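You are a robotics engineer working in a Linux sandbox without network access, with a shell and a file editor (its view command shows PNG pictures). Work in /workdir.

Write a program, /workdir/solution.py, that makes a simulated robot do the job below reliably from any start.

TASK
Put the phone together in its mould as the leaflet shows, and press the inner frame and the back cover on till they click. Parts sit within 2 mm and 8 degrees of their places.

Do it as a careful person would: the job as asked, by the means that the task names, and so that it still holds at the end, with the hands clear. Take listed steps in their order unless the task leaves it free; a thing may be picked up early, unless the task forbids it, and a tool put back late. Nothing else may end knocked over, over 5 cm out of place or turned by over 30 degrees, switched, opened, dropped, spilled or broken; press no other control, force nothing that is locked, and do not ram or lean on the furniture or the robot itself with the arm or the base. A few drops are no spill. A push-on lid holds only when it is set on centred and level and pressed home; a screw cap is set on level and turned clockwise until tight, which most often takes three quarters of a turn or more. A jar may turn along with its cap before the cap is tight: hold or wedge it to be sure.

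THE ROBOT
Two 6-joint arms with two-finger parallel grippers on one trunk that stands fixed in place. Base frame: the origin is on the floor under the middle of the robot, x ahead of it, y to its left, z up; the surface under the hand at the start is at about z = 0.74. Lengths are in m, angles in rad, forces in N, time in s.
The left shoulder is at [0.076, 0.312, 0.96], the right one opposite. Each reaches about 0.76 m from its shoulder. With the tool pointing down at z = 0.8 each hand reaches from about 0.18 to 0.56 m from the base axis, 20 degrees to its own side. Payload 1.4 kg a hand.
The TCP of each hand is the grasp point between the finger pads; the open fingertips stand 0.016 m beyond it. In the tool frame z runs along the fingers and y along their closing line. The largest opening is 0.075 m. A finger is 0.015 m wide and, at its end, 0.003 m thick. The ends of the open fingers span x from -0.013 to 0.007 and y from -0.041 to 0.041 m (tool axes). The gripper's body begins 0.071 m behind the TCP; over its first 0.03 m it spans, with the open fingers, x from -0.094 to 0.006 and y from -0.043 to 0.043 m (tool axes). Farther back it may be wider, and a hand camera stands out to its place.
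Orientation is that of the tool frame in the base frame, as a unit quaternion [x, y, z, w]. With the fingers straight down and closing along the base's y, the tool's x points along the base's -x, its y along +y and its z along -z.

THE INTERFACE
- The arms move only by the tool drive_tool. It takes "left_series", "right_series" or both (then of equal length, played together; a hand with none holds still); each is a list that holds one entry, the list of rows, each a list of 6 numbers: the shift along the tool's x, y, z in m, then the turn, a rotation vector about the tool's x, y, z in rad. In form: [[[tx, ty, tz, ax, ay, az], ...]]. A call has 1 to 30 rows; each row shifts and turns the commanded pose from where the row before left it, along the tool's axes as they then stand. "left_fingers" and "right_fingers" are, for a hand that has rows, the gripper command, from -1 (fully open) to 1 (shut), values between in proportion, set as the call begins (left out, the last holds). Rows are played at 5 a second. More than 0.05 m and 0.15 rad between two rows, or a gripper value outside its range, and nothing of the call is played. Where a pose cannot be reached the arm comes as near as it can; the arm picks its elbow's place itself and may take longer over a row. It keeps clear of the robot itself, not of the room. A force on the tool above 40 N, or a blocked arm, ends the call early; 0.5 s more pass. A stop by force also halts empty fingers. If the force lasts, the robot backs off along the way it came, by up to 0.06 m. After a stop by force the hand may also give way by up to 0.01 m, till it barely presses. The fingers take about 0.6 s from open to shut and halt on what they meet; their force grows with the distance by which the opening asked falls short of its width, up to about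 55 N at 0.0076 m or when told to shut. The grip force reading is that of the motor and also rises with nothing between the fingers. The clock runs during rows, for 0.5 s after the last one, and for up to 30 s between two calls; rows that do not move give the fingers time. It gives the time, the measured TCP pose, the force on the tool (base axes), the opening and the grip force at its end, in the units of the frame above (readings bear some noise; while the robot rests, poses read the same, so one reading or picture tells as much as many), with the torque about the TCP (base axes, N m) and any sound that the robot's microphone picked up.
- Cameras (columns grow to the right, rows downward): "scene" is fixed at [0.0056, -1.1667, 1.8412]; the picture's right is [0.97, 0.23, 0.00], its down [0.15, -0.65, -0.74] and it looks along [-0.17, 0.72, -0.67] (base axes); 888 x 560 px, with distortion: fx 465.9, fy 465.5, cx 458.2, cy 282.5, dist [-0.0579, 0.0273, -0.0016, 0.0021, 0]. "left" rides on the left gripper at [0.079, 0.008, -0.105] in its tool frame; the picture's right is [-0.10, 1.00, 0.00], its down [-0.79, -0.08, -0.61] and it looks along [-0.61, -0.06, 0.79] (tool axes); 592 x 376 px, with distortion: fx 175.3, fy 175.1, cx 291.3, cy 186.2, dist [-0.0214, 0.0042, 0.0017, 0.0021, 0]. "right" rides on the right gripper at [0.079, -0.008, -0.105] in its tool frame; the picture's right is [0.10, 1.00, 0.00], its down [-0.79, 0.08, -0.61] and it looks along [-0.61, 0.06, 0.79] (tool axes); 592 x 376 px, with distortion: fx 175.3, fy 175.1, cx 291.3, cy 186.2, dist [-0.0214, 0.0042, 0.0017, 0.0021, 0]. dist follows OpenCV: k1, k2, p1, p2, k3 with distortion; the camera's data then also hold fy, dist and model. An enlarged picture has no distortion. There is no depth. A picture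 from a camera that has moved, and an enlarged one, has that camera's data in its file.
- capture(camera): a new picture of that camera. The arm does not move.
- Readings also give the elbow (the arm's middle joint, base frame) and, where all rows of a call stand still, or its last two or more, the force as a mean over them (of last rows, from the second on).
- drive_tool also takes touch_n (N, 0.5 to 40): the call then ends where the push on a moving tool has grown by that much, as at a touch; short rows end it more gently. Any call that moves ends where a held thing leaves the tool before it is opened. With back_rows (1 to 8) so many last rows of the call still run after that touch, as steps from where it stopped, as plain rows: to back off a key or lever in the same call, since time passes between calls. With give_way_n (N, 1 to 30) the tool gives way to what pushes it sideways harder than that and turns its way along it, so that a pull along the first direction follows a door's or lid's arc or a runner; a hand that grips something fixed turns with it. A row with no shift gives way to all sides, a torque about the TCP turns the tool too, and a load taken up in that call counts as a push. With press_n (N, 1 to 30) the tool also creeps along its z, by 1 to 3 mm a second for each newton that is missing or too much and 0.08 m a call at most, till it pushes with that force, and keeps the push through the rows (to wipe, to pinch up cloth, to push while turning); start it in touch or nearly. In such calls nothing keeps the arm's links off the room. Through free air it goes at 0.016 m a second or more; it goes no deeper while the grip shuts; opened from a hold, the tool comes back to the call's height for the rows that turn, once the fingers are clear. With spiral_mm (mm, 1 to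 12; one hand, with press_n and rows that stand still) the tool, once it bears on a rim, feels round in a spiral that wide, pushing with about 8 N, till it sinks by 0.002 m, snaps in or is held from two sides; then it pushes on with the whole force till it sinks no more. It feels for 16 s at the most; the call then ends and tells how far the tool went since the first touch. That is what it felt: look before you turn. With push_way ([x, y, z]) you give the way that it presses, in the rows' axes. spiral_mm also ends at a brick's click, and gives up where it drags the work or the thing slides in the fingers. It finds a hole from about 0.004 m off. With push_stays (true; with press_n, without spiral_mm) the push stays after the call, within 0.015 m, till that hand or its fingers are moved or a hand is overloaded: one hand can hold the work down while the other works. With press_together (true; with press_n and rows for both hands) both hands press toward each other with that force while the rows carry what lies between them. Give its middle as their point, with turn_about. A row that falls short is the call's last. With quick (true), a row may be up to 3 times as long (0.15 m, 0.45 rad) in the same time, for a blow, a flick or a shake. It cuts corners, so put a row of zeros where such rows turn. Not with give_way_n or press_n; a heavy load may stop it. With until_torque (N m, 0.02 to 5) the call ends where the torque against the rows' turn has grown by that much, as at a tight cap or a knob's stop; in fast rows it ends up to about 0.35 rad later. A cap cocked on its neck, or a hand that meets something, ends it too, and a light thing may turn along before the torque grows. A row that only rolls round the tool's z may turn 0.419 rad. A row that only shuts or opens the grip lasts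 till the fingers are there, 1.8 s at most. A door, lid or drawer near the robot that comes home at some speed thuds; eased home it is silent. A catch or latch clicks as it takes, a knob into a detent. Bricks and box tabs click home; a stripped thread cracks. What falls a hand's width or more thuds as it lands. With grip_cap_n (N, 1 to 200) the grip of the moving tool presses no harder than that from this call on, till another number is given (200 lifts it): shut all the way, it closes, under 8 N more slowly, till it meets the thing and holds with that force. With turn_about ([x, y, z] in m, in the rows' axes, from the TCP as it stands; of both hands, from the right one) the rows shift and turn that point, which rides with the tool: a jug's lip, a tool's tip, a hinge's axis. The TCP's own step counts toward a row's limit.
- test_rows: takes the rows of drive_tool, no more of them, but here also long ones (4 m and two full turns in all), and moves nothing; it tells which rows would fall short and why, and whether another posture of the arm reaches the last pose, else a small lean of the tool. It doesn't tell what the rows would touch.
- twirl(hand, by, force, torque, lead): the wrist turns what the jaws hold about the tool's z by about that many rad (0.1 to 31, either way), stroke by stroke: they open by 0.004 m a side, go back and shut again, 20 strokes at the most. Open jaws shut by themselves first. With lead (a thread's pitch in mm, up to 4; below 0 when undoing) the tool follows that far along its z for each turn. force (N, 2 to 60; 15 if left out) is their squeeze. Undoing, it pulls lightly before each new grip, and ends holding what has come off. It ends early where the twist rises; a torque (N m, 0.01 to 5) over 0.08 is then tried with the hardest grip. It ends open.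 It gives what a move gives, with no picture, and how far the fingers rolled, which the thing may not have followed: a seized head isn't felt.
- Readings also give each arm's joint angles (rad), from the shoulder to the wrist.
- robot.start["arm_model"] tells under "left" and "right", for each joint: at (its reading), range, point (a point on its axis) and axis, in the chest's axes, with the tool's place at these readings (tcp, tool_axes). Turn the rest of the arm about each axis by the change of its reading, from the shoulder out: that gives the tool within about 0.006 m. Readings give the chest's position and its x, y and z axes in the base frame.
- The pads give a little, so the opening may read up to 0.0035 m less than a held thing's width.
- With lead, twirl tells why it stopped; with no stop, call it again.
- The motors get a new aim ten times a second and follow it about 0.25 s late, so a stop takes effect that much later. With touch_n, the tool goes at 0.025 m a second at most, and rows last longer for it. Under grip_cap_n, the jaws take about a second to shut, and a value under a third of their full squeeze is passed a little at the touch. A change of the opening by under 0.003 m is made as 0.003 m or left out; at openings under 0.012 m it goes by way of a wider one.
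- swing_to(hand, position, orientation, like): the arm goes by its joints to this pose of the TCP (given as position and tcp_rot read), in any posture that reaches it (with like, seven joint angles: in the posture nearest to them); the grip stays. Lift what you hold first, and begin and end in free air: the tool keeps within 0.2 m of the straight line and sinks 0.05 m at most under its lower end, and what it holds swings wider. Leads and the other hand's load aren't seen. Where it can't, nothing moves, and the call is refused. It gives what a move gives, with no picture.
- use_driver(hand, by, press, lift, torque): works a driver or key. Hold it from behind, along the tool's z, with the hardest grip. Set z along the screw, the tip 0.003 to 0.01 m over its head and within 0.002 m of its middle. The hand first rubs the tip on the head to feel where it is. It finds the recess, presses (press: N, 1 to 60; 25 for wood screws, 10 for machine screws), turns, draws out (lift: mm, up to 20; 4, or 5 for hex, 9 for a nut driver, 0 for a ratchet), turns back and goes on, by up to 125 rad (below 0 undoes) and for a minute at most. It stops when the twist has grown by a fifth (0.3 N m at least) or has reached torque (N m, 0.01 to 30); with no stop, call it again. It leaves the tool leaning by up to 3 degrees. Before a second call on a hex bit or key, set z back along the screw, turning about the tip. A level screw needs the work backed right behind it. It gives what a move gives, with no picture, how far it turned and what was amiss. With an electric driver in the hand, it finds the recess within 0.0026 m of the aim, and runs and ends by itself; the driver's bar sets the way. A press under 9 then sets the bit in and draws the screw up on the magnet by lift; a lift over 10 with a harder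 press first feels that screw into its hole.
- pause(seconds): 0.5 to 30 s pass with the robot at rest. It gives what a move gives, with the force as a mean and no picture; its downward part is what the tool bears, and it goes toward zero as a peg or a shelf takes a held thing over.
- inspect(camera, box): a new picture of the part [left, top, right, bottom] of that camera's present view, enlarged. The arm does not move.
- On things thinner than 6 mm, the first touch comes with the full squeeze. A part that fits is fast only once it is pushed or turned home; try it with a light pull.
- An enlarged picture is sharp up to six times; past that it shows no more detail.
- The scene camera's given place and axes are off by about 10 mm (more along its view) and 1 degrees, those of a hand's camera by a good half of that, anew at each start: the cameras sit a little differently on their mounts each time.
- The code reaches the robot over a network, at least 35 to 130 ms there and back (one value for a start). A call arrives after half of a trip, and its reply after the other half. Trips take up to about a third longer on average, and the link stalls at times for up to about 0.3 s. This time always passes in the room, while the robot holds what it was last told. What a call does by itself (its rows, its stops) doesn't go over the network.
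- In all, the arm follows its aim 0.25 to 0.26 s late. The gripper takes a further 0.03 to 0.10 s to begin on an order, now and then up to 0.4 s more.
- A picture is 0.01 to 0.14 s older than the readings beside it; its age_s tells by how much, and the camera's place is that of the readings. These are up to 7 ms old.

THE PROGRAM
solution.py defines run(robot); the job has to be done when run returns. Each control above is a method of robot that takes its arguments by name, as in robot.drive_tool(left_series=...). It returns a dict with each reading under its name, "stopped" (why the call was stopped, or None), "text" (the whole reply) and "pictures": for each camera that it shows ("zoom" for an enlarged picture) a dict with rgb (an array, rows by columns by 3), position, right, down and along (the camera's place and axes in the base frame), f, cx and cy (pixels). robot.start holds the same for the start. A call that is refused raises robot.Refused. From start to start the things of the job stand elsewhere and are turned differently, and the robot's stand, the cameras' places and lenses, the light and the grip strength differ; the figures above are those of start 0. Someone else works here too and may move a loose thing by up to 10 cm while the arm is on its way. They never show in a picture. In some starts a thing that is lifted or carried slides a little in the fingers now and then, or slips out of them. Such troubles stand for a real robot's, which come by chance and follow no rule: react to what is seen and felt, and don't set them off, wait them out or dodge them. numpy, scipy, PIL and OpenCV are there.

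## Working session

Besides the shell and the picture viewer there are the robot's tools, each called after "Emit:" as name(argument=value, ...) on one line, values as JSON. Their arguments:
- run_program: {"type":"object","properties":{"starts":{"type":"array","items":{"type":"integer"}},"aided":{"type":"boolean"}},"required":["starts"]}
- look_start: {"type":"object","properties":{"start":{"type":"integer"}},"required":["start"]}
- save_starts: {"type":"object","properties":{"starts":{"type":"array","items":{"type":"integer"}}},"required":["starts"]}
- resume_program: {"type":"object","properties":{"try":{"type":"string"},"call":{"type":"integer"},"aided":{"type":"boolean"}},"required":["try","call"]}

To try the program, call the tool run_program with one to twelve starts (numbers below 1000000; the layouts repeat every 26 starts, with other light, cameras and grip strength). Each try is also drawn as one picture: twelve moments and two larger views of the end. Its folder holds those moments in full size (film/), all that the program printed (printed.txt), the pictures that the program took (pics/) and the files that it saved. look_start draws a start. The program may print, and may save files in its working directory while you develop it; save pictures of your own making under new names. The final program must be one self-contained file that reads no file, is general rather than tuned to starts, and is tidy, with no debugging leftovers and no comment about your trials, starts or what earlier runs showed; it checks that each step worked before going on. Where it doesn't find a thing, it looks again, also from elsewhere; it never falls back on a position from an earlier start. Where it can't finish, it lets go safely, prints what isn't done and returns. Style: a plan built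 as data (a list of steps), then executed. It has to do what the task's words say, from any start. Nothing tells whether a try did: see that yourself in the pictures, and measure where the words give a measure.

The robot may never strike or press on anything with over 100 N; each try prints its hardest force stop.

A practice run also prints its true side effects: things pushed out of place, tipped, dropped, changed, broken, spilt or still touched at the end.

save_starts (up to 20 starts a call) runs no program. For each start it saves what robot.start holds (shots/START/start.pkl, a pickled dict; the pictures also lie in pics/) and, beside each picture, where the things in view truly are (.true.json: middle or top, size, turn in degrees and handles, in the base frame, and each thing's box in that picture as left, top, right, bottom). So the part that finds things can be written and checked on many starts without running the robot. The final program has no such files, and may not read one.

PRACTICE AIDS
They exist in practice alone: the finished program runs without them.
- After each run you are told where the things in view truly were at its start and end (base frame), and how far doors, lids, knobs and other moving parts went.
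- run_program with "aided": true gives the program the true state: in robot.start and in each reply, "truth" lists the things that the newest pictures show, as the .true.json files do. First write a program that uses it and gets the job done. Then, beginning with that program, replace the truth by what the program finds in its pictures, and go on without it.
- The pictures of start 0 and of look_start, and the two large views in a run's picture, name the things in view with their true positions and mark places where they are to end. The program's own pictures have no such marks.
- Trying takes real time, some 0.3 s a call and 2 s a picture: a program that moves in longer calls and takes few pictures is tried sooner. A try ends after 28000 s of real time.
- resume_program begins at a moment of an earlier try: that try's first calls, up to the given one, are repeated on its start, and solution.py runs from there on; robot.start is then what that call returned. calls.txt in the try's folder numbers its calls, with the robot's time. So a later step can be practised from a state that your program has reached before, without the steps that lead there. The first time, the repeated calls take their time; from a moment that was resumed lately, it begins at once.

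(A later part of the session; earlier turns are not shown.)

```bash
cd /workdir; cat src/40_arm.py src/50_bench.py
```

```text
# ---------------------------------------------------------------- one arm with its camera

class Trouble(Exception):
    """A step has not gone as it should; the text tells how."""


class Arm:
    """Moves by joint angles. Each joint sticks till its aim leads it by some slack, which is learnt on the way."""
    STIFFNESS = np.array([80, 80, 80, 10, 10, 10]) * 1000.0    # N mm / rad
    SLIP = np.array([0.18, 0.22, 0.22, 0.15, 0.15, 0.15]) * DEG
    SUBSETS = np.array(list(itertools.product((False, True), repeat=6)))[1:]

    def __init__(self, robot, side, work):
        self.robot, self.side = robot, side
        self.chain = Chain(robot.start, side)
        self.errors = Errors(self.chain, work)
        self.mount, self.lens = camera_mount(side), robot.start["pictures"][side]
        self.slack = np.outer((-1, 1), (0.35, 0.9, 0.6, 0.6, 0.45, 0.4)) * DEG
        self.read(robot.start)
        self.aim, self.sounds, self.sighted = self.q, [], False

    # -- readings

    def read(self, reply):
        T = pose(1000 * np.array(reply[self.side + "_position"]))
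        T[:3, :3] = Rotation.from_quat(reply[self.side + "_tcp_rot"]).as_matrix()
        angles = np.array(reply[self.side + "_joint angles"])[Chain.JOINTS]
        solved = self.chain.solve(T, angles)
        self.q = angles if solved is None else solved
        self.opening = 1000 * reply[self.side + "_grip_width"]
        self.reply = reply

    @property
    def at(self):
        """The joint readings without their play."""
        return self.q + self.errors.slop(self.q - self.aim)

    @property
    def tool(self):
        return self.errors.tool(self.at)

    @property
    def tip(self):
        return carry(self.tool, (0, 0, TIP))

    def room(self, T):
        return self.chain.room(self.errors.posture(T))

    def within_reach(self, T):
        """The pose T, leaning outward about the fingertips as far as it takes to be in reach."""
        tip = carry(T, (0, 0, TIP))
        out = tip - carry(inv(self.errors.frame()), self.chain.points[0])
        axis = unit(np.cross(out, (0, 0, 1)))
        leaning = (about(T, tip, axis * tilt) for tilt in np.arange(0, 40, 1.5) * DEG)
        return next((S for S in leaning if self.room(S) > 0), T)

    # -- moving

    def drive(self, aims, **options):
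        """Plays aims for the joints, one a row."""
        rows, last = [], self.chain.forward(self.aim)
        for aim in aims:
            target = self.chain.forward(aim)
            step = twist(inv(last) @ target)
            count = int(max(np.linalg.norm(step[:3]) / 45, np.linalg.norm(step[3:]) / 0.14)) + 1
            stations = [last @ pose(*(step * k / count).reshape(2, 3)) for k in range(count + 1)]
            rows += [(twist(inv(a) @ b) / (1000, 1000, 1000, 1, 1, 1)).tolist() for a, b in zip(stations, stations[1:])]
            last = target
        for first in range(0, len(rows), 30):
            self.read(self.robot.drive_tool(**{self.side + "_series": [rows[first:first + 30]]}, **options))
            self.sounds += [self.reply["sound"]] if self.reply.get("sound") else []
            if self.reply["stopped"]:
                reason = self.reply["stopped"]
                self.take_aim(self.q)
                raise Trouble(f"the {self.side} arm was stopped: {reason}")
        self.aim = aims[-1]

    def take_aim(self, aim):
        """Sets the aim afresh, where rows only add to it."""
        T = self.chain.forward(aim)
        self.read(self.robot.swing_to(hand=self.side, position=(T[:3, 3] / 1000).tolist(),
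                                      orientation=Rotation.from_matrix(T[:3, :3]).as_quat().tolist(),
                                      like=np.insert(aim, 2, 0).tolist()))
        self.aim = aim

    def follow(self, postures, extra=0.0, **options):
        """Leads the joints through postures and leaves them in the middle of their slack."""
        start = here = self.at
        lead, ways, aims = self.aim - start, np.zeros(6), []
        for q in postures:
            ways = np.where(np.abs(q - here) > 1e-5, np.sign(q - here), ways)
            lead = np.where(ways, self.slack[(ways > 0).astype(int), range(6)] + ways * extra, lead)
            aims.append(q + lead)
            here = q
        rest = np.where(ways, here + self.slack.mean(0), self.aim)
        self.drive(aims + aims[-1:] + [rest], **options)
        slid = (self.at - start) * ways > 0.1 * DEG
        for j in np.flatnonzero(slid & (np.sign(here - start) == ways)):
            side = int(ways[j] > 0)
            self.slack[side, j] += 0.5 * np.clip(aims[-1][j] - self.at[j] - self.slack[side, j], -DEG / 2, DEG / 2)
        return slid

    def path(self, start, goal, step):
        """Postures from one to another, with the tool's height changing evenly."""
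        ends = [self.chain.forward(q) for q in (start, goal)]
        change = twist(inv(ends[0]) @ ends[1])
        count = int(max(np.linalg.norm(change[:3]) / step, np.abs(goal - start).max() / 0.11)) + 1
        postures = []
        for share in np.arange(1, count) / count:
            q = start + share * (goal - start)
            T = self.chain.forward(q)
            T[2, 3] = ends[0][2, 3] + share * (ends[1][2, 3] - ends[0][2, 3])
            level = self.chain.solve(T, q)
            postures.append(q if level is None else level)
        return postures + [goal]

    def go(self, *poses, step=25.0, **options):
        """Moves the tool through poses in the work frame."""
        postures = [self.at]
        for T in poses:
            goal = self.errors.posture(T)
            if self.chain.room(goal) < -0.1:
                raise Trouble(f"the {self.side} arm cannot reach {T[:3, 3].round()}")
            postures += self.path(postures[-1], goal, step)
        last = postures[-1] - postures[-2]
        ease = [postures[-1] - share * last for share in (0.4, 0.12)] if step > 8 else []
        self.follow(postures[1:-1] + ease + postures[-1:], **options)

    def miss(self, goal, held):
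        """The shift and turn, in the axes of goal, that bring a frame that rides with the tool onto goal."""
        return -twist(inv(goal) @ self.tool @ held)

    def settle(self, goal, held, tolerance, tries=14):
        """Nudges as few joints as will do till a frame that rides with the tool lies within tolerance of goal."""
        extra = np.zeros(6)
        for _ in range(tries):
            miss = self.miss(goal, held) / tolerance
            if np.abs(miss).max() <= 1:
                return True
            at = self.at
            slopes = np.array([twist(inv(goal) @ self.errors.tool(at + e) @ held) for e in 1e-4 * np.eye(6)]).T
            slopes = (slopes / np.array(tolerance)[:, None] + miss[:, None]) / 1e-4
            options = []
            for joints in self.SUBSETS:
                turns = np.zeros(6)
                turns[joints] = np.linalg.lstsq(slopes[:, joints], miss, rcond=None)[0]
                left = np.abs(miss - slopes @ turns)
                scatter = ((slopes * self.SLIP * joints) ** 2).sum(1)
                options.append((np.log(left ** 2 + scatter + 1).sum() + 20 * (left - 0.7).clip(0).sum(), turns))
            turns = min(options, key=lambda option: option[0])[1]
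            count = int(np.abs(turns).max() / DEG) + 1
            slid = self.follow([at + turns * (k + 1) / count for k in range(count)], extra)
            extra = np.where(slid, 0, extra + 0.1 * DEG * (turns != 0))
        return np.abs(self.miss(goal, held) / tolerance).max() <= 1

    def fingers(self, opening):
        self.drive([self.aim], **{self.side + "_fingers": 1 - 2 * opening / WIDEST})

    # -- looking

    def picture(self, points, margin=4):
        """An enlarged picture of points in the camera's frame, as far as they are in view."""
        height, width = self.lens["rgb"].shape[:2]
        size = np.array([width, height])
        uv = (self.lens["cx"], self.lens["cy"]) + self.lens["f"] * points[:, :2] / points[:, 2:].clip(1)
        low, high = (uv.min(0) - margin).clip(0, size), (uv.max(0) + margin).clip(0, size)
        half = size / 2 * np.clip(((high - low) / size).max(), 1 / 6, 1)
        middle = ((low + high) / 2).clip(half, size - half)
        box = np.rint(np.r_[middle - half, middle + half]).astype(int).tolist()
        return Picture(self.robot.inspect(camera=self.side, box=box)["pictures"]["zoom"])

    def in_view(self, points):
        """Which points in the camera's frame the picture shows."""
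        height, width = self.lens["rgb"].shape[:2]
        within = np.abs(points[:, :2]) * self.lens["f"] < points[:, 2:] * (width / 2, height / 2)
        return within.all(1) & ~hidden(points, np.zeros(3), self.solids)

    @property
    def solids(self):
        return placed(hand_solids(self.opening), inv(self.mount))

    def calibrate(self):
        """Finds how the camera sits from where it sees the fingers."""
        found = Fit(inv(camera_mount(self.side)), doubt=covariance([5, 5, 5, 0.008, 0.008, 0.008]))
        for opening in (WIDEST, 36):
            self.fingers(opening)
            model, prior = finger_edges(self.opening), found
            sight = Sight([self.picture(carry(prior.T, model.corners[:, 0]), 20 if opening > 50 else 4)], np.eye(4), [])
            if opening > 50:
                starts = [sight.search(model, pose((0, 0, depth)) @ prior.T, 13, cell=1) for depth in range(-12, 13, 4)]
                found = max((sight.fit(model, T, prior.doubt, (2.5, 1.5, 0.8, 0.5), prior.T) for T in starts),
                            key=lambda f: f.count)
            else:
                found = sight.fit(model, prior.T, prior.doubt, (0.8, 0.5, 0.4))
            if found.share < 0.6:
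                return False
        self.mount = inv(found.T)
        return True


# ---------------------------------------------------------------- the bench as the cameras see it

def raised(T, height):
    return pose((0, 0, height)) @ T


def levelled(T, z):
    return flat(*T[:2, 3], z, yaw_of(T))


def narrowing(reach, least=0.4):
    """The reaches for a fit that begins with this one."""
    return [*np.geomspace(max(reach, 0.8), least, int(np.log(max(reach, 0.8) / least) / 0.45) + 2), least]


class Bench:
    """Keeps track of the arms, the mould and the parts."""
    TRANSIT = 28.0    # the height at which the fingertips pass over everything on the mat

    def __init__(self, robot):
        self.robot = robot
        self.mats = self.find_mats()
        self.arms = [Arm(robot, side, self.mats[0]) for side in ("right", "left")]
        self.active, self.mould = None, None
        self.loose, self.fitted = {}, []        # the poses of the loose parts, and the parts that are in the mould
        self.held, self.in_hand = None, None    # the part in the active hand and its pose in the tool's frame

    # -- taking bearings

    def find_mats(self):
        """Rough work frames from the first pictures, the likeliest first."""
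        found = []
        for name, data in self.robot.start["pictures"].items():
            eye = from_axes([data["right"], data["down"], data["along"]], 1000 * np.array(data["position"]))
            solids = [] if name == "scene" else placed(hand_solids(WIDEST), inv(camera_mount(name)))
            found.append(Sight([Picture(data)], inv(eye), solids).locate(
                MAT_EDGE, MAT_PAINT, np.array([450.0, 0]), 420, 740 - TABLE, np.arange(-np.pi, 0, 3 * DEG), 0.08)[0])
        return [f.T for f in sorted(found, key=lambda f: -f.share)]

    def acquire(self, arm):
        """Finds the mat with this arm's camera, and how that camera sits."""
        known, calibrated = [other.errors.frame() for other in self.arms if other.sighted], False
        for point in ((0, 0), (70, -40), (-70, -40), (0, 60)):
            for frame in known + self.mats:
                arm.errors = Errors(arm.chain, frame)
                arm.go(self.viewpoint(arm, point, 150))
                calibrated = calibrated or arm.calibrate()
                arm.fingers(WIDEST)
                eye = inv(arm.tool @ arm.mount)
                sight = Sight([arm.picture(carry(eye, area(-330, 330, -220, 220, MAT)))], eye, arm.solids)
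                rough = sight.locate(MAT_EDGE, MAT_PAINT, np.zeros(2), 150, 0, np.arange(-20, 21) * DEG, 0.12)[0].T
                starts = [rough @ pose((x, y, 0)) for x in range(-70, 71, 35) for y in (-35, 0, 35)] + [np.eye(4)]
                found = max((sight.fit(MAT_EDGE, T, [30, 30, 10, 0.04, 0.04, 0.1], narrowing(25, 0.8)) for T in starts),
                            key=lambda f: f.count)
                note("acquire", arm.side, calibrated, twist(inv(camera_mount(arm.side)) @ arm.mount), found.share, found.count, twist(rough), twist(found.T))
                if calibrated and found.share > 0.85 and found.count > 150:
                    arm.errors = Errors(arm.chain, levelled(frame @ found.T, frame[2, 3]))
                    arm.errors.expect(arm.q, arm.q - arm.aim)
                    arm.errors.learn(arm.q, arm.q - arm.aim, inv(arm.mount @ eye @ found.T), found.doubt)
                    arm.sighted = True
                    return
        raise Trouble("the mat was not found")

    def obstacles(self, without=None):
        poses = {**{part: self.mould @ part.seat for part in self.fitted}, **self.loose}
        return [solid for part, T in poses.items() if part is not without for solid in placed([part.solid], T)]

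    def guides(self):
        return [] if self.mould is None else placed(GUIDES, self.mould)

    def unhidden(self, model, T, eye, without=None):
        """What of a model at T neither the guides nor the parts hide from the eye."""
        points = carry(T, model.seen_from(carry(inv(T), eye)))
        return model[~hidden(points, eye, self.guides(), -0.3) & ~hidden(points, eye, self.obstacles(without), 0.7)]

    def look(self, *details, by_mould=False):
        """Takes the active hand's bearings from the mat or the mould. details: sets of points to be seen enlarged."""
        arm = self.active
        tool, doubt = arm.errors.expect(arm.q, arm.q - arm.aim)
        eye, solids = inv(tool @ arm.mount), arm.solids
        if self.held:
            solids = solids + placed([self.held.solid - (0, 0, 0, 0.8)], inv(arm.mount) @ self.in_hand)
        spread = np.sqrt(np.diag(doubt))
        reach = max(3 * spread[:3].max(), 5)
        models = [MOULD.moved(self.mould), CHASSIS.moved(self.mould)] if by_mould else [MAT_EDGE]
        models = [self.unhidden(model, np.eye(4), inv(eye)[:3, 3]) for model in models]
        points = carry(eye, models[0].corners[:, 0])
        points = points[arm.in_view(points)]
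        if len(points) < 25:
            raise Trouble("the camera has nothing to take its bearings from")
        pictures = [arm.picture(p, reach) for p in [points] + [carry(eye, d) for d in details]]
        sight = Sight(pictures, eye, solids)
        T = sight.search(models[0], np.eye(4), reach, max(3 * spread[5], 1.5 * DEG), reach / 7)
        found = sight.fit(models[0], T, doubt, narrowing(reach / 2, 0.8), np.eye(4))
        if by_mould:
            found = sight.fit(join(models), found.T, doubt, (0.7, 0.5, 0.4), np.eye(4))
        note_look(self, sight, found, spread, join(models), by_mould)
        if found.share < 0.45 or found.count < 40:
            raise Trouble(f"the {'mould' if by_mould else 'mat'} was not made out")
        arm.errors.learn(arm.q, arm.q - arm.aim, inv(found.T) @ tool, found.doubt)
        return Sight(pictures, eye @ found.T, arm.solids)

    def find_mould(self, sight):
        """Looks for the mould all over the mat."""
        self.mould, fits = None, []
        turns = np.arange(-np.pi / 2, np.pi / 2, 2 * DEG)
        rough = sight.locate(PLATE, PLATE_PAINT, np.zeros(2), 170, 0, turns, 0.3)[0].T
        for T in (rough, rough @ flat(0, 0, 0, np.pi)):
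            doubt = [10, 10, 1, 0.005, 0.005, 0.1]
            T = sight.fit(MOULD, T, doubt, narrowing(5, 0.8)).T
            fits.append(sight.fit(MOULD + CHASSIS, T, doubt, (0.7, 0.5, 0.4)))
        best = max(fits, key=lambda f: f.count)
        note("mould", [(f.share, f.count) for f in fits], twist(best.T))
        if best.count < 200:
            raise Trouble("the mould was not found")
        self.mould = levelled(best.T, 0)

    # -- getting about

    def use(self, arm):
        if arm is not self.active:
            self.park()
            self.active = arm
        if not arm.sighted:
            self.acquire(arm)
        return arm

    def parking(self, arm):
        return arm.chain.solve(pose((250, np.sign(arm.chain.points[0, 1]) * 440, 970)) @ DOWN)

    def park(self):
        arm, self.active = self.active, None
        if arm:
            if arm.sighted:
                self.rise(arm, 70)
            arm.follow(arm.path(arm.at, self.parking(arm), 40))

    def rise(self, arm, height):
        """Straight up, till the fingertips are at least at this height."""
        if arm.tip[2] < height - 3:
            first = [raised(arm.tool, k) for k in (1.5, 4, 8) if arm.tip[2] + k < min(height - 2, 18)]
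            arm.go(*map(arm.within_reach, first + [raised(arm.tool, height - arm.tip[2])]), step=15)

    def travel(self, goal, height=TRANSIT):
        """Up, across and down to a tool pose."""
        arm = self.active
        tip = carry(goal, (0, 0, TIP))
        if np.linalg.norm(tip[:2] - arm.tip[:2]) > 12 or np.linalg.norm(twist(inv(goal) @ arm.tool)[3:]) > 0.2:
            self.rise(arm, height)
            arm.go(arm.within_reach(raised(goal, max(height - tip[2], 0))))
            if tip[2] >= height - 3:
                return
        arm.go(goal, step=7)

    def viewpoint(self, arm, point, height):
        """A tool pose with the fingertips at about this height from which the camera has a clear view of a point."""
        axis = carry(inv(arm.errors.frame()), arm.chain.points[0])[:2]
        out = np.array(point[:2]) - axis
        distance = np.clip(np.linalg.norm(out) - 0.38 * (height + 121) + 79, 200, 420)
        tilt = max(np.arctan2(np.linalg.norm(out) - distance + 79, height + 121) - 21 * DEG, 0)
        above = flat(*(axis + unit(out) * distance), height + TIP, np.arctan2(out[1], out[0]))
        return arm.within_reach(above @ pose(turn=(0, -0.8 * tilt, 0)) @ DOWN)

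    def nearest_arm(self, point):
        frame = next((arm.errors.frame() for arm in self.arms if arm.sighted), self.mats[0])
        return min(self.arms, key=lambda arm: np.linalg.norm((carry(frame, point) - arm.chain.points[0])[:2]))

    # -- the parts

    def survey(self, x, y):
        """A sight of the bench round a point, with that point."""
        arm = self.use(self.nearest_arm((x, y, 0)))
        arm.fingers(WIDEST)
        self.travel(self.viewpoint(arm, (x, y), 150))
        quarters = [area(x, x + 115 * a, y, y + 125 * b, PEDESTAL, 2) for a, b in CORNERS]
        return self.look(*quarters), np.array([x, y], float)

    def candidates(self, part, surveys, turn):
        """Where the part may lie, the likeliest first."""
        model, found = part.edges, []
        scale = np.clip(30 / model.radius, 0.5, 1.8)
        step = 1.5 / scale / model.radius
        yaws = yaw_of(self.mould) + (np.arange(-turn, turn + step / 2, step) if part.symmetry else np.zeros(1))
        paint = part.paint + [(BLUE, ring(part.size[0] + 7, part.size[1] + 7, 0))]
        for sight, middle in surveys:
            for corner in CORNERS:
                found += [(sight, f) for f in sight.locate(model, paint, middle + 60 * np.array(corner), 62, PEDESTAL, yaws, scale)]
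        found = sorted(found, key=lambda pair: -pair[1].share)[:8]
        fits = [(f.share, self.measure(sight, part, f.T, 1 / scale + 1, [3, 3, 0.5, 0.005, 0.005, 0.05], log=False)) for sight, f in found]
        return sorted((Fit(f.T, (share + f.share) / 2) for share, f in fits), key=lambda f: -f.share)

    def box(self, part, T, margin=0.0):
        w, h = np.array(part.size[:2]) / 2 + margin
        return carry(T, np.r_[area(-w, w, -h, h, 0, 2), area(-w, w, -h, h, part.size[2], 2)])

    def measure(self, sight, part, T, reach, doubt, model=None, log=True):
        """Fits a part that lies within reach of T."""
        model = self.unhidden(part.edges if model is None else model, T, inv(sight.T)[:3, 3], part)
        if len(model.cues) < 12:
            return Fit(T)
        doubt = np.array(doubt) * (1, 1, 1, 1, 1, 1 if part.symmetry else 1e-3)
        start = sight.search(model, T, reach, 2 * doubt[5], max(reach / 10, 0.3)) if reach > 1 else T
        found = sight.fit(model, start, doubt, narrowing(max(reach / 6, min(reach, 1))), T)
        if log:
            note_part(self, sight, part, model, found)
        return found
```

```bash
cd /workdir; cat src/60_job.py src/90_dev.py; echo ------; cat exp/e1.py; echo ------; cat dev/h2.py; echo -----; cat dev/build.py; echo -----; cat dev/v.py
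```

```text
# ---------------------------------------------------------------- handling the parts

@dataclass
class Grip:
    """spot: in the part's frame, a level frame between the fingertips with y across the jaws; tool: the tool's pose there."""
    arm: Arm
    spot: np.ndarray
    tool: np.ndarray
    width: float
    cost: float = 0.0


class Hands(Bench):
    HOVER = 2.7    # how far above its seat a part is let go, if the fingers have room

    def headroom(self, part, tool, width):
        """How far above its seat the fingers can open round a part. tool: their pose in the part's frame."""
        seat, solids = self.mould @ part.seat, self.guides() + self.obstacles(part)
        solids += placed([block(0, 0, 150, 68, -9, RIB_TOP)], self.mould)
        points = carry(seat @ tool, finger_points(width, width + 2.5))
        return next((h for h in np.arange(self.HOVER, 12, 0.4) if gap(points + (0, 0, h), solids) > 0.6), 12)

    def choose_grip(self, part):
        x, y, *size = part.core or (0, 0, *part.size[:2])
        ends, options = (self.loose[part], self.mould @ part.seat), []
        for arm, quarter in itertools.product(self.arms, range(4)):
            length, width = size[quarter % 2], size[1 - quarter % 2]
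            if width > WIDEST - 5:
                continue
            for tilt in np.arange(0, 31, 3) * DEG:
                lean = pose((0, 0, 2.5 * np.sin(tilt)), (0, -tilt, 0)) @ pose((0, 0, TIP)) @ DOWN
                middle = flat(x, y, part.low, quarter * np.pi / 2)
                room = min(arm.room(raised(T @ middle @ lean, h)) for T in ends for h in (0, 15))
                if room < 0.03:
                    continue
                for shift in np.arange(-3, 3.1, 1) * np.clip(length / 9, 1, 2):
                    spot = middle @ pose((shift - 0.7 + 8 * np.sin(tilt), 0, 0))
                    cost = (self.headroom(part, spot @ lean, width) + 0.12 * tilt / DEG + 6 * abs(shift) / length
                            + 8 * max(0.25 - room, 0) + 0.3 * (arm is not self.active))
                    options.append(Grip(arm, spot, spot @ lean, width, cost))
                if room > 0.25:
                    break
        if not options:
            raise Trouble(f"the {part.name} is out of reach")
        return min(options, key=lambda grip: grip.cost)

    def see_loose(self, part, reach):
        T = self.loose[part]
        found = self.measure(self.look(self.box(part, T, reach)), part, T, reach, [3, 3, 0.3, 0.005, 0.005, 0.05])
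        note("  part", found.share, found.count, twist(found.T))
        if found.share < 0.5:
            raise Trouble(f"the {part.name} is not where it was")
        self.loose[part] = levelled(found.T, T[2, 3])

    def pick(self, part, grip):
        arm, tips = self.use(grip.arm), inv(grip.tool) @ grip.spot
        arm.fingers(min(grip.width + 10, WIDEST))
        self.travel(raised(self.loose[part] @ grip.tool, 18))
        self.see_loose(part, 8)
        tolerance = np.array([0.8, 0.8, 0.35, 0.6 / (grip.width + 15), 1.5 * DEG, 1.5 * DEG])
        for height in (7, 0):
            goal = raised(self.loose[part] @ grip.spot, height)
            arm.go(goal @ inv(tips), step=4)
            arm.settle(goal, tips, tolerance * (2 if height else 1))
            self.see_loose(part, 2.5)
        for _ in range(6):
            goal = self.loose[part] @ grip.spot
            if np.abs(arm.miss(goal, tips) / tolerance).max() < 1.4:
                break
            arm.settle(goal, tips, tolerance)
            self.see_loose(part, 2.5)
        note("  closing at", -arm.miss(self.loose[part] @ grip.spot, tips))
        T = self.loose[part]
        arm.fingers(0)
        sight = self.look(self.box(part, T, 5))
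        found = self.measure(sight, part, T, 6, [2, 2, 0.1, 0.02, 0.02, 0.05])
        note("  gripped", arm.opening, found.share, found.count, twist(inv(T) @ found.T), "tips in part", twist(inv(found.T) @ arm.tool @ tips))
        self.held, self.in_hand = part, inv(arm.tool) @ found.T
        del self.loose[part]
        self.rise(arm, self.TRANSIT)
        self.see_held(False)

    def see_held(self, by_mould=True):
        arm, part = self.active, self.held
        sight = self.look(self.box(part, arm.tool @ self.in_hand, 3), by_mould=by_mould)
        T = arm.tool @ self.in_hand
        found = self.measure(sight, part, T, 1.5, [1, 1, 0.02, 0.003, 0.003, 0.02])
        note("  held", arm.opening, found.share, found.count, "moved", twist(inv(T) @ found.T), "to seat", twist(inv(self.mould @ part.seat) @ T))

    def place(self, grip):
        arm, part = self.active, self.held
        seat = self.mould @ part.seat
        self.travel(raised(seat, 16) @ inv(self.in_hand))
        self.see_held()
        height = self.headroom(part, inv(self.in_hand), grip.width)
        tolerance = np.array([0.25, 0.25, 0.7, 1.2 / part.size[1], 1.2 / part.size[0], 0.4 / max(part.size)])
        tolerance[3:] = tolerance[3:].clip(0.2 * DEG, 2 * DEG)
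        arm.go(raised(seat, height + 3) @ inv(self.in_hand), step=4)
        self.see_held()
        goal = raised(seat, height)
        arm.go(goal @ inv(self.in_hand), step=2)
        for _ in range(8):
            t = arm.reply["time_s"]
            ok = arm.settle(goal, self.in_hand, tolerance)
            note("  settled", ok, arm.reply["time_s"] - t, height)
            self.see_held()
            if np.abs(arm.miss(goal, self.in_hand) / tolerance).max() < 1.5:
                break
        note("  RELEASE", part.name, -arm.miss(seat, self.in_hand))
        arm.fingers(np.ceil(grip.width + 2))
        self.held = None
        self.fitted.append(part)
        for k in range(2):
            sight = self.look(self.box(part, seat, 4), by_mould=True)
            found = self.measure(sight, part, seat, 3, [2, 2, 0.05 if part in INNER_PARTS else 2, 0.01, 0.01, 0.05])
            note("  RESULT", found.share, found.count, twist(inv(seat) @ found.T))
            if k == 0:
                self.rise(arm, self.TRANSIT)
                arm.fingers(WIDEST)
                arm.go(arm.within_reach(arm.tool @ pose((-60, 0, 0))))


def run(robot):
    try:
        bench = Hands(robot)
        for arm in bench.arms:
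            arm.take_aim(arm.q)
            arm.follow(arm.path(arm.at, bench.parking(arm), 40))
        surveys = [bench.survey(x, 0) for x in (0, -140, 140)]
        bench.find_mould(surveys[0][0])
        for part in INNER_PARTS + [FRAME, COVER]:
            found = bench.candidates(part, surveys, 12 * DEG)
            note(part.name, [(f.share, *f.T[:2, 3], yaw_of(f.T) / DEG) for f in found[:3]])
            bench.loose[part] = levelled(found[0].T, PEDESTAL)
        for part in INNER_PARTS + [FRAME]:
            grip = bench.choose_grip(part)
            note("PICK", part.name, grip.arm.side, twist(grip.spot), np.arccos(-grip.tool[2, 2]) / DEG, grip.cost)
            bench.pick(part, grip)
            bench.place(grip)
        save_state(bench)
    except Exception:
        note(traceback.format_exc())
    finally:
        save_looks()
        print(LOG[-1][-300:])



import pickle, time, traceback, copy, base64, zlib
np.set_printoptions(precision=2, suppress=True, linewidth=220)
D6 = np.array([1, 1, 1, 1 / DEG, 1 / DEG, 1 / DEG])
LOG, LOOKS, CALLS = [], [], [0]


def note(*words):
    def show(w):
        if isinstance(w, (float, np.floating)):
            return "%.2f" % w
        if isinstance(w, np.ndarray) and w.shape == (6,):
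            return "[" + " ".join("%.2f" % v for v in w * D6) + "]"
        if isinstance(w, (list, tuple)):
            return "(" + " ".join(show(v) for v in w) + ")"
        return str(w)
    LOG.append(" ".join(show(w) for w in words))
    with open("log.txt", "a") as f:
        f.write(LOG[-1] + "\n")


def pack(sight):
    return dict(T=sight.T, solids=sight.solids, pictures=[
        dict(f=p.f, cx=p.centre[0], cy=p.centre[1], png=cv2.imencode(".png", p.rgb.astype(np.uint8))[1]) for p in sight.pictures])


def note_look(bench, sight, found, spread, model, by_mould):
    arm = bench.active
    tool = inv(found.T) @ inv(arm.mount @ sight.T)
    tip = carry(tool, (0, 0, TIP))
    surprise = tip - carry(inv(arm.mount @ sight.T), (0, 0, TIP))
    LOOKS.append(dict(pack(sight), found=vars(found), tool=tool, mount=arm.mount, side=arm.side, opening=arm.opening, q=arm.q, aim=arm.aim,
                      held=bench.held and bench.held.name, in_hand=bench.in_hand, model=vars(model), mould=bench.mould, by_mould=by_mould, parts=[], x=arm.errors.x,
                      work=arm.errors.work, fitted=[p.name for p in bench.fitted], call=CALLS[0]))
    note(f"  look{len(LOOKS) - 1} {arm.side[0]}{'M' if by_mould else ' '} t={arm.reply['time_s']:.0f} c{CALLS[0]}", found.share, found.count, "tip", tip.round(2), "surprise", surprise.round(2), "sd", spread[:3].round(1))


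def note_part(bench, sight, part, model, found):
    LOOKS[-1]["parts"].append(dict(name=part.name, model=vars(model), found=vars(found), eye=sight.T))


def save_looks():
    pickle.dump(LOOKS, open("looks.pkl", "wb"))


class Counting:
    def __init__(self, robot):
        self.robot, self.start, self.Refused = robot, robot.start, robot.Refused

    def __getattr__(self, name):
        def call(**arguments):
            CALLS[0] += 1
            return getattr(self.robot, name)(**arguments)
        return call


def all_parts():
    return {p.name: p for p in INNER_PARTS + [FRAME, COVER]}


class Saver(pickle.Pickler):
    def persistent_id(self, x):
        if isinstance(x, Counting):
            return "robot"
        if isinstance(x, Part):
            return "part:" + x.name
        if isinstance(x, type) and globals().get(x.__name__) is x and x.__module__ == Part.__module__:
            return "class:" + x.__name__


def save_state(bench, tag=""):
    for arm in bench.arms:
        arm.reply = {k: v for k, v in arm.reply.items() if k != "pictures"}
    with open(f"state_{CALLS[0]}.pkl", "wb") as f:
        Saver(f, 2).dump(bench)
    note("STATE", tag, CALLS[0])


def load_state(robot, data, calls):
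    import io

    class Loader(pickle.Unpickler):
        def persistent_load(self, x):
            return robot if x == "robot" else all_parts()[x[5:]] if x.startswith("part:") else globals()[x[6:]]
    CALLS[0] = calls
    return Loader(io.BytesIO(zlib.decompress(base64.b64decode(data)))).load()


STATE = None
------
def see_loose(self, part, reach):
    T = self.loose[part]
    sight = self.look(self.box(part, T, reach))
    found = max((self.measure(sight, part, raised(T, h), r, [3, 3, 3, 0.01, 0.01, 0.05]) for r in (reach, 1) for h in (-2, 0, 2)), key=lambda f: f.count)
    note("  part", found.share, found.count, twist(found.T))
    self.loose[part] = found.T


Hands.see_loose = see_loose


def push(bench, point, forces, opening=0):
    arm = bench.active
    arm.fingers(opening)
    best = None
    for quarter in (0, 2):
        T = bench.mould @ flat(*point, quarter * np.pi / 2) @ pose((-0.7, 0, TIP)) @ DOWN
        if best is None or arm.room(T) > arm.room(best) + 0.1:
            best = T
    bench.travel(raised(best, 14))
    bench.look(by_mould=True)
    arm.go(raised(best, 3), step=3)
    arm.settle(raised(best, 3), np.eye(4), np.array([0.7, 0.7, 0.7, 0.03, 0.03, 0.03]))
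    bench.look(by_mould=True)
    arm.go(raised(best, -0.5), step=1.5)
    bench.look(by_mould=True)
    q0, rest = arm.q, arm.aim
    T, slopes = arm.chain.with_slopes(q0 + arm.errors.offsets(q0, arm.errors.x))
    F = np.array([0, 0, -1.0])
    torque = slopes.T @ np.r_[F, np.cross(T[:3, :3] @ (0, 0, TIP), F)]
    last = 0
    for f in forces:
        aims = [q0 + arm.slack.mean(0) + torque * k / arm.STIFFNESS for k in np.linspace(last, f, 5)[1:]]
        last = f
        arm.drive(aims + aims[-1:] * 2)
        note("PUSH", point, f, "tip", arm.tip.round(2), "dq", (arm.q - q0) * DEG / D6 / DEG / DEG * np.array([1, 1, 1, 1, 1, 1]), "F", arm.reply[arm.side + "_force"], {k: v for k, v in arm.reply.items() if not k.startswith(("left", "right", "chest", "pictures", "text"))})
        note("    ", [l for l in arm.reply["text"].split("\n") if not l.startswith(("left", "right", "chest", "time"))])
    arm.drive([q0 + arm.slack.mean(0) + torque * k / arm.STIFFNESS for k in np.linspace(last, 0, 6)[1:]])
    bench.rise(arm, 28)


def see(bench, part):
    seat = bench.mould @ part.seat
    sight = bench.look(bench.box(part, seat, 4), by_mould=True)
    found = bench.measure(sight, part, seat, 3, [0.3, 0.3, 2, 0.03, 0.03, 0.005])
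    note("  SEEN", part.name, found.share, found.count, twist(inv(seat) @ found.T))


def run(robot):
    try:
        robot = Counting(robot)
        bench = load_state(robot, *STATE)
        part = FRAME
        top = part.place[2] + part.size[2]
        for point, opening in [((50, 0, top), 0), ((-58, 0, top), 0), ((0, 0, top), 63)]:
            push(bench, point, (8, 16, 24, 32), opening)
            bench.active.fingers(WIDEST)
            see(bench, part)
        save_state(bench)
        part = COVER
        grip = bench.choose_grip(part)
        note("PICK", part.name, grip.arm.side, twist(grip.spot), np.arccos(-grip.tool[2, 2]) / DEG, grip.cost)
        bench.pick(part, grip)
        bench.place(grip)
        save_state(bench)
        top = part.place[2] + part.size[2]
        for point in [(0, 0, top), (55, -10, top), (-58, 0, top)]:
            push(bench, point, (8, 16, 24, 32))
            bench.active.fingers(WIDEST)
            see(bench, part)
    except Exception:
        note(traceback.format_exc())
    finally:
        save_looks()
        print(LOG[-1][-300:])
------
from v import *
PARTS={p.name:p for p in INNER_PARTS+[FRAME,COVER]}
class A:
    @property
    def tool(s): return s.errors.tool(s.q,s.q-s.aim)
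def replay(run,start,refs,grain=.5,verbose=False):
    L=load(run);st=pickle.load(open(f'shots/{start}/start.pkl','rb'))
    B=Belief();arms={};B.put('mat',np.eye(4),np.zeros(6));B.put('mould',flat(0,-20,0),[1,1,0,0,0,.01]);out={}
    first={}
    for l in L:
        for q in l['parts']: first.setdefault(q['name'],levelled(q['found']['T'],-3))
    for n,T in first.items(): B.put(n,T,[2,2,0,0,0,.05 if PARTS[n].symmetry else 0])
    gone=set()
    for k,l in enumerate(L):
        if l['side'] not in arms:
            a=arms[l['side']]=A();c=Chain(st,l['side']);a.errors=Errors(c,levelled(c.forward(l['q'])@inv(l['tool']),753));B.reset(a,Errors.DOUBT)
            a.q,a.aim=l['q'],l['aim'];B.expect(a,'mat');B.learn(a,'mat',inv(l['tool']),covariance([1,1,1,.005,.005,.005]))
        a=arms[l['side']];a.q,a.aim,a.mount=l['q'],l['aim'],l['mount'];B.blur(a,a.errors.drift(a.q))
        if l['held']: gone.add(l['held'])
        so=l['solids']+(placed([PARTS[l['held']].solid-(0,0,0,.8)],inv(l['mount'])@l['in_hand']) if l['held'] else [])
        S=Sight(pics(l),inv(a.tool@a.mount),so)
        def obs(name,model,least,grain=.1,share=.6,search=True):
            T=B.poses[name];D=B.expect(a,name);sp=np.sqrt(np.diag(D));reach=max(3*sp[:3].max(),least)
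            eye=inv(S.T)[:3,3];P=carry(T,model.seen_from(carry(inv(T),eye)))
            model=model[~hidden(P,eye,placed(GUIDES,B.poses['mould']),-.3)]
            if name=='mould': model=model[~hidden(carry(T,model.seen_from(carry(inv(T),eye))),eye,[s for n in l['fitted'] for s in placed([PARTS[n].solid],T@PARTS[n].seat)],.7)]
            if len(model.cues)<12: return
            T0=S.search(model,T,reach,3*sp[5],max(reach/7,.3)) if search and reach>1.2 else T
            f=S.fit(model,T0,D,narrowing(min(reach/2,2.5) if search else least,.5),T,grain)
            if f.share>share and f.count>12:
                B.learn(a,name,a.mount@S.T@f.T,f.doubt);S.T=inv(a.tool@a.mount)
            return '%s %.2f/%d'%(name[:5],f.share,f.count)
        log=[]
        survey=carry(l['tool'],(0,0,TIP))[2]>100
        target=[q['name'] for q in l['parts'] if not l['by_mould'] and not l['held'] and l['opening']>min(PARTS[q['name']].core[2:] if PARTS[q['name']].core else PARTS[q['name']].size[:2])+3 and not (q['name']=='charging board' and l['opening']<25) and not (q['name']=='earpiece' and l['opening']<15)]
        if l['by_mould']:
            B.blur('mould',[.3,.3,0,0,0,.002]);log.append(obs('mould',MOULD,5));log.append(obs('mould',CHASSIS,.7,search=False));log.append(obs('mat',MAT_EDGE,1,grain,search=False))
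        else:
            log.append(obs('mat',MAT_EDGE,5,grain))
            if 'M' in refs or survey: log.append(obs('mould',MOULD,2,.2))
        if 'O' in refs or survey:
            for n in first:
                if n not in gone and n not in target and (n not in [q['name'] for q in l['parts']]): log.append(obs(n,PARTS[n].edges,1,.2,.7))
        if 'T' in refs:
            for n in target: B.blur(n,[.1,.1,0,0,0,0]);log.append(obs(n,PARTS[n].edges,2,.2))
        if 'R' in refs or survey: log.append(obs('mat',RULER,1.2,.2,.5,False))
        D=B.expect(a,'mat');tip=carry(a.tool,(0,0,TIP));J=np.c_[np.eye(3),np.array([np.cross(e,tip) for e in np.eye(3)]).T]
        if target or l['by_mould']: out[k]=(tip[2],np.sqrt(J@D@J.T)[2,2],carry(l['tool'],(0,0,TIP))[2],target[0] if target else '')
        if verbose: print(k,tip,[x for x in log if x])
    return out
if __name__=='__main__':
  for run,start in (('015_start8',8),('018_start8',8)):
    R={r:replay(run,start,r) for r in ('MRTO','MRT','RT','MT')}
    for k,(z,sd,old,name) in R['MRTO'].items():
        if name or k%5==0: print(k,'%-14s'%name,'old %5.2f'%(old-z),*['%s %5.2f (%.2f)'%(r,R[r][k][0]-z,R[r][k][1]) for r in R])
-----
"""build.py [exp.py] [run call] : builds solution.py for development"""
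import sys,glob,base64,zlib
a=sys.argv[1:]
s=''.join(open(f).read() for f in sorted(glob.glob('/workdir/src/*.py')))
if a and a[0].endswith('.py'): s+='\n\n'+open(a.pop(0)).read()
if a:
    d=open(glob.glob(f'/workdir/runs/{a[0]}*/state_{a[1]}.pkl')[0],'rb').read()
    s+=f'\nSTATE = ({base64.b64encode(zlib.compress(d))!r}, {a[1]})\n'
open('/workdir/solution.py','w').write(s)
compile(s,'solution.py','exec')
print(len(s))
-----
"""v.py run k1 k2 ... : close-ups of looks (km = mould picture, kN.i picture i)"""
from common import *
def load(run):
    L=pickle.load(open(glob.glob(f'runs/{run}*/looks.pkl')[0] if not run.endswith('pkl') else run,'rb'))
    return L
def pics(l): return [Picture(dict(p,rgb=cv2.imdecode(p['png'],1))) for p in l['pictures']]
if __name__=='__main__':
    L=load(sys.argv[1]);ims=[];plain='-p' in sys.argv;K=2 if '-2' in sys.argv else 1
    for a in [a for a in sys.argv[2:] if a[0]!='-']:
        k,_,i=a.partition('.');l=L[int(k)];p=pics(l)[int(i or -1)]
        im=cv2.resize(p.rgb.astype(np.uint8),None,fx=K,fy=K,interpolation=cv2.INTER_CUBIC)
        if not plain:
            if i=='0': draw(p,Edges(**l['model']) if 'model' in l else MOULD+CHASSIS,l['T']@l['found']['T'],l['solids'],(0,255,0),im,K)
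            for q in l['parts']: draw(p,Edges(**q['model']),q['eye']@q['found']['T'],(),(255,0,0),im,K)
        cv2.putText(im,a,(3,16),0,.6,(255,255,0),2);ims.append(im)
    sheet(ims,'pics/a.png',3 if K==1 else 2)
```

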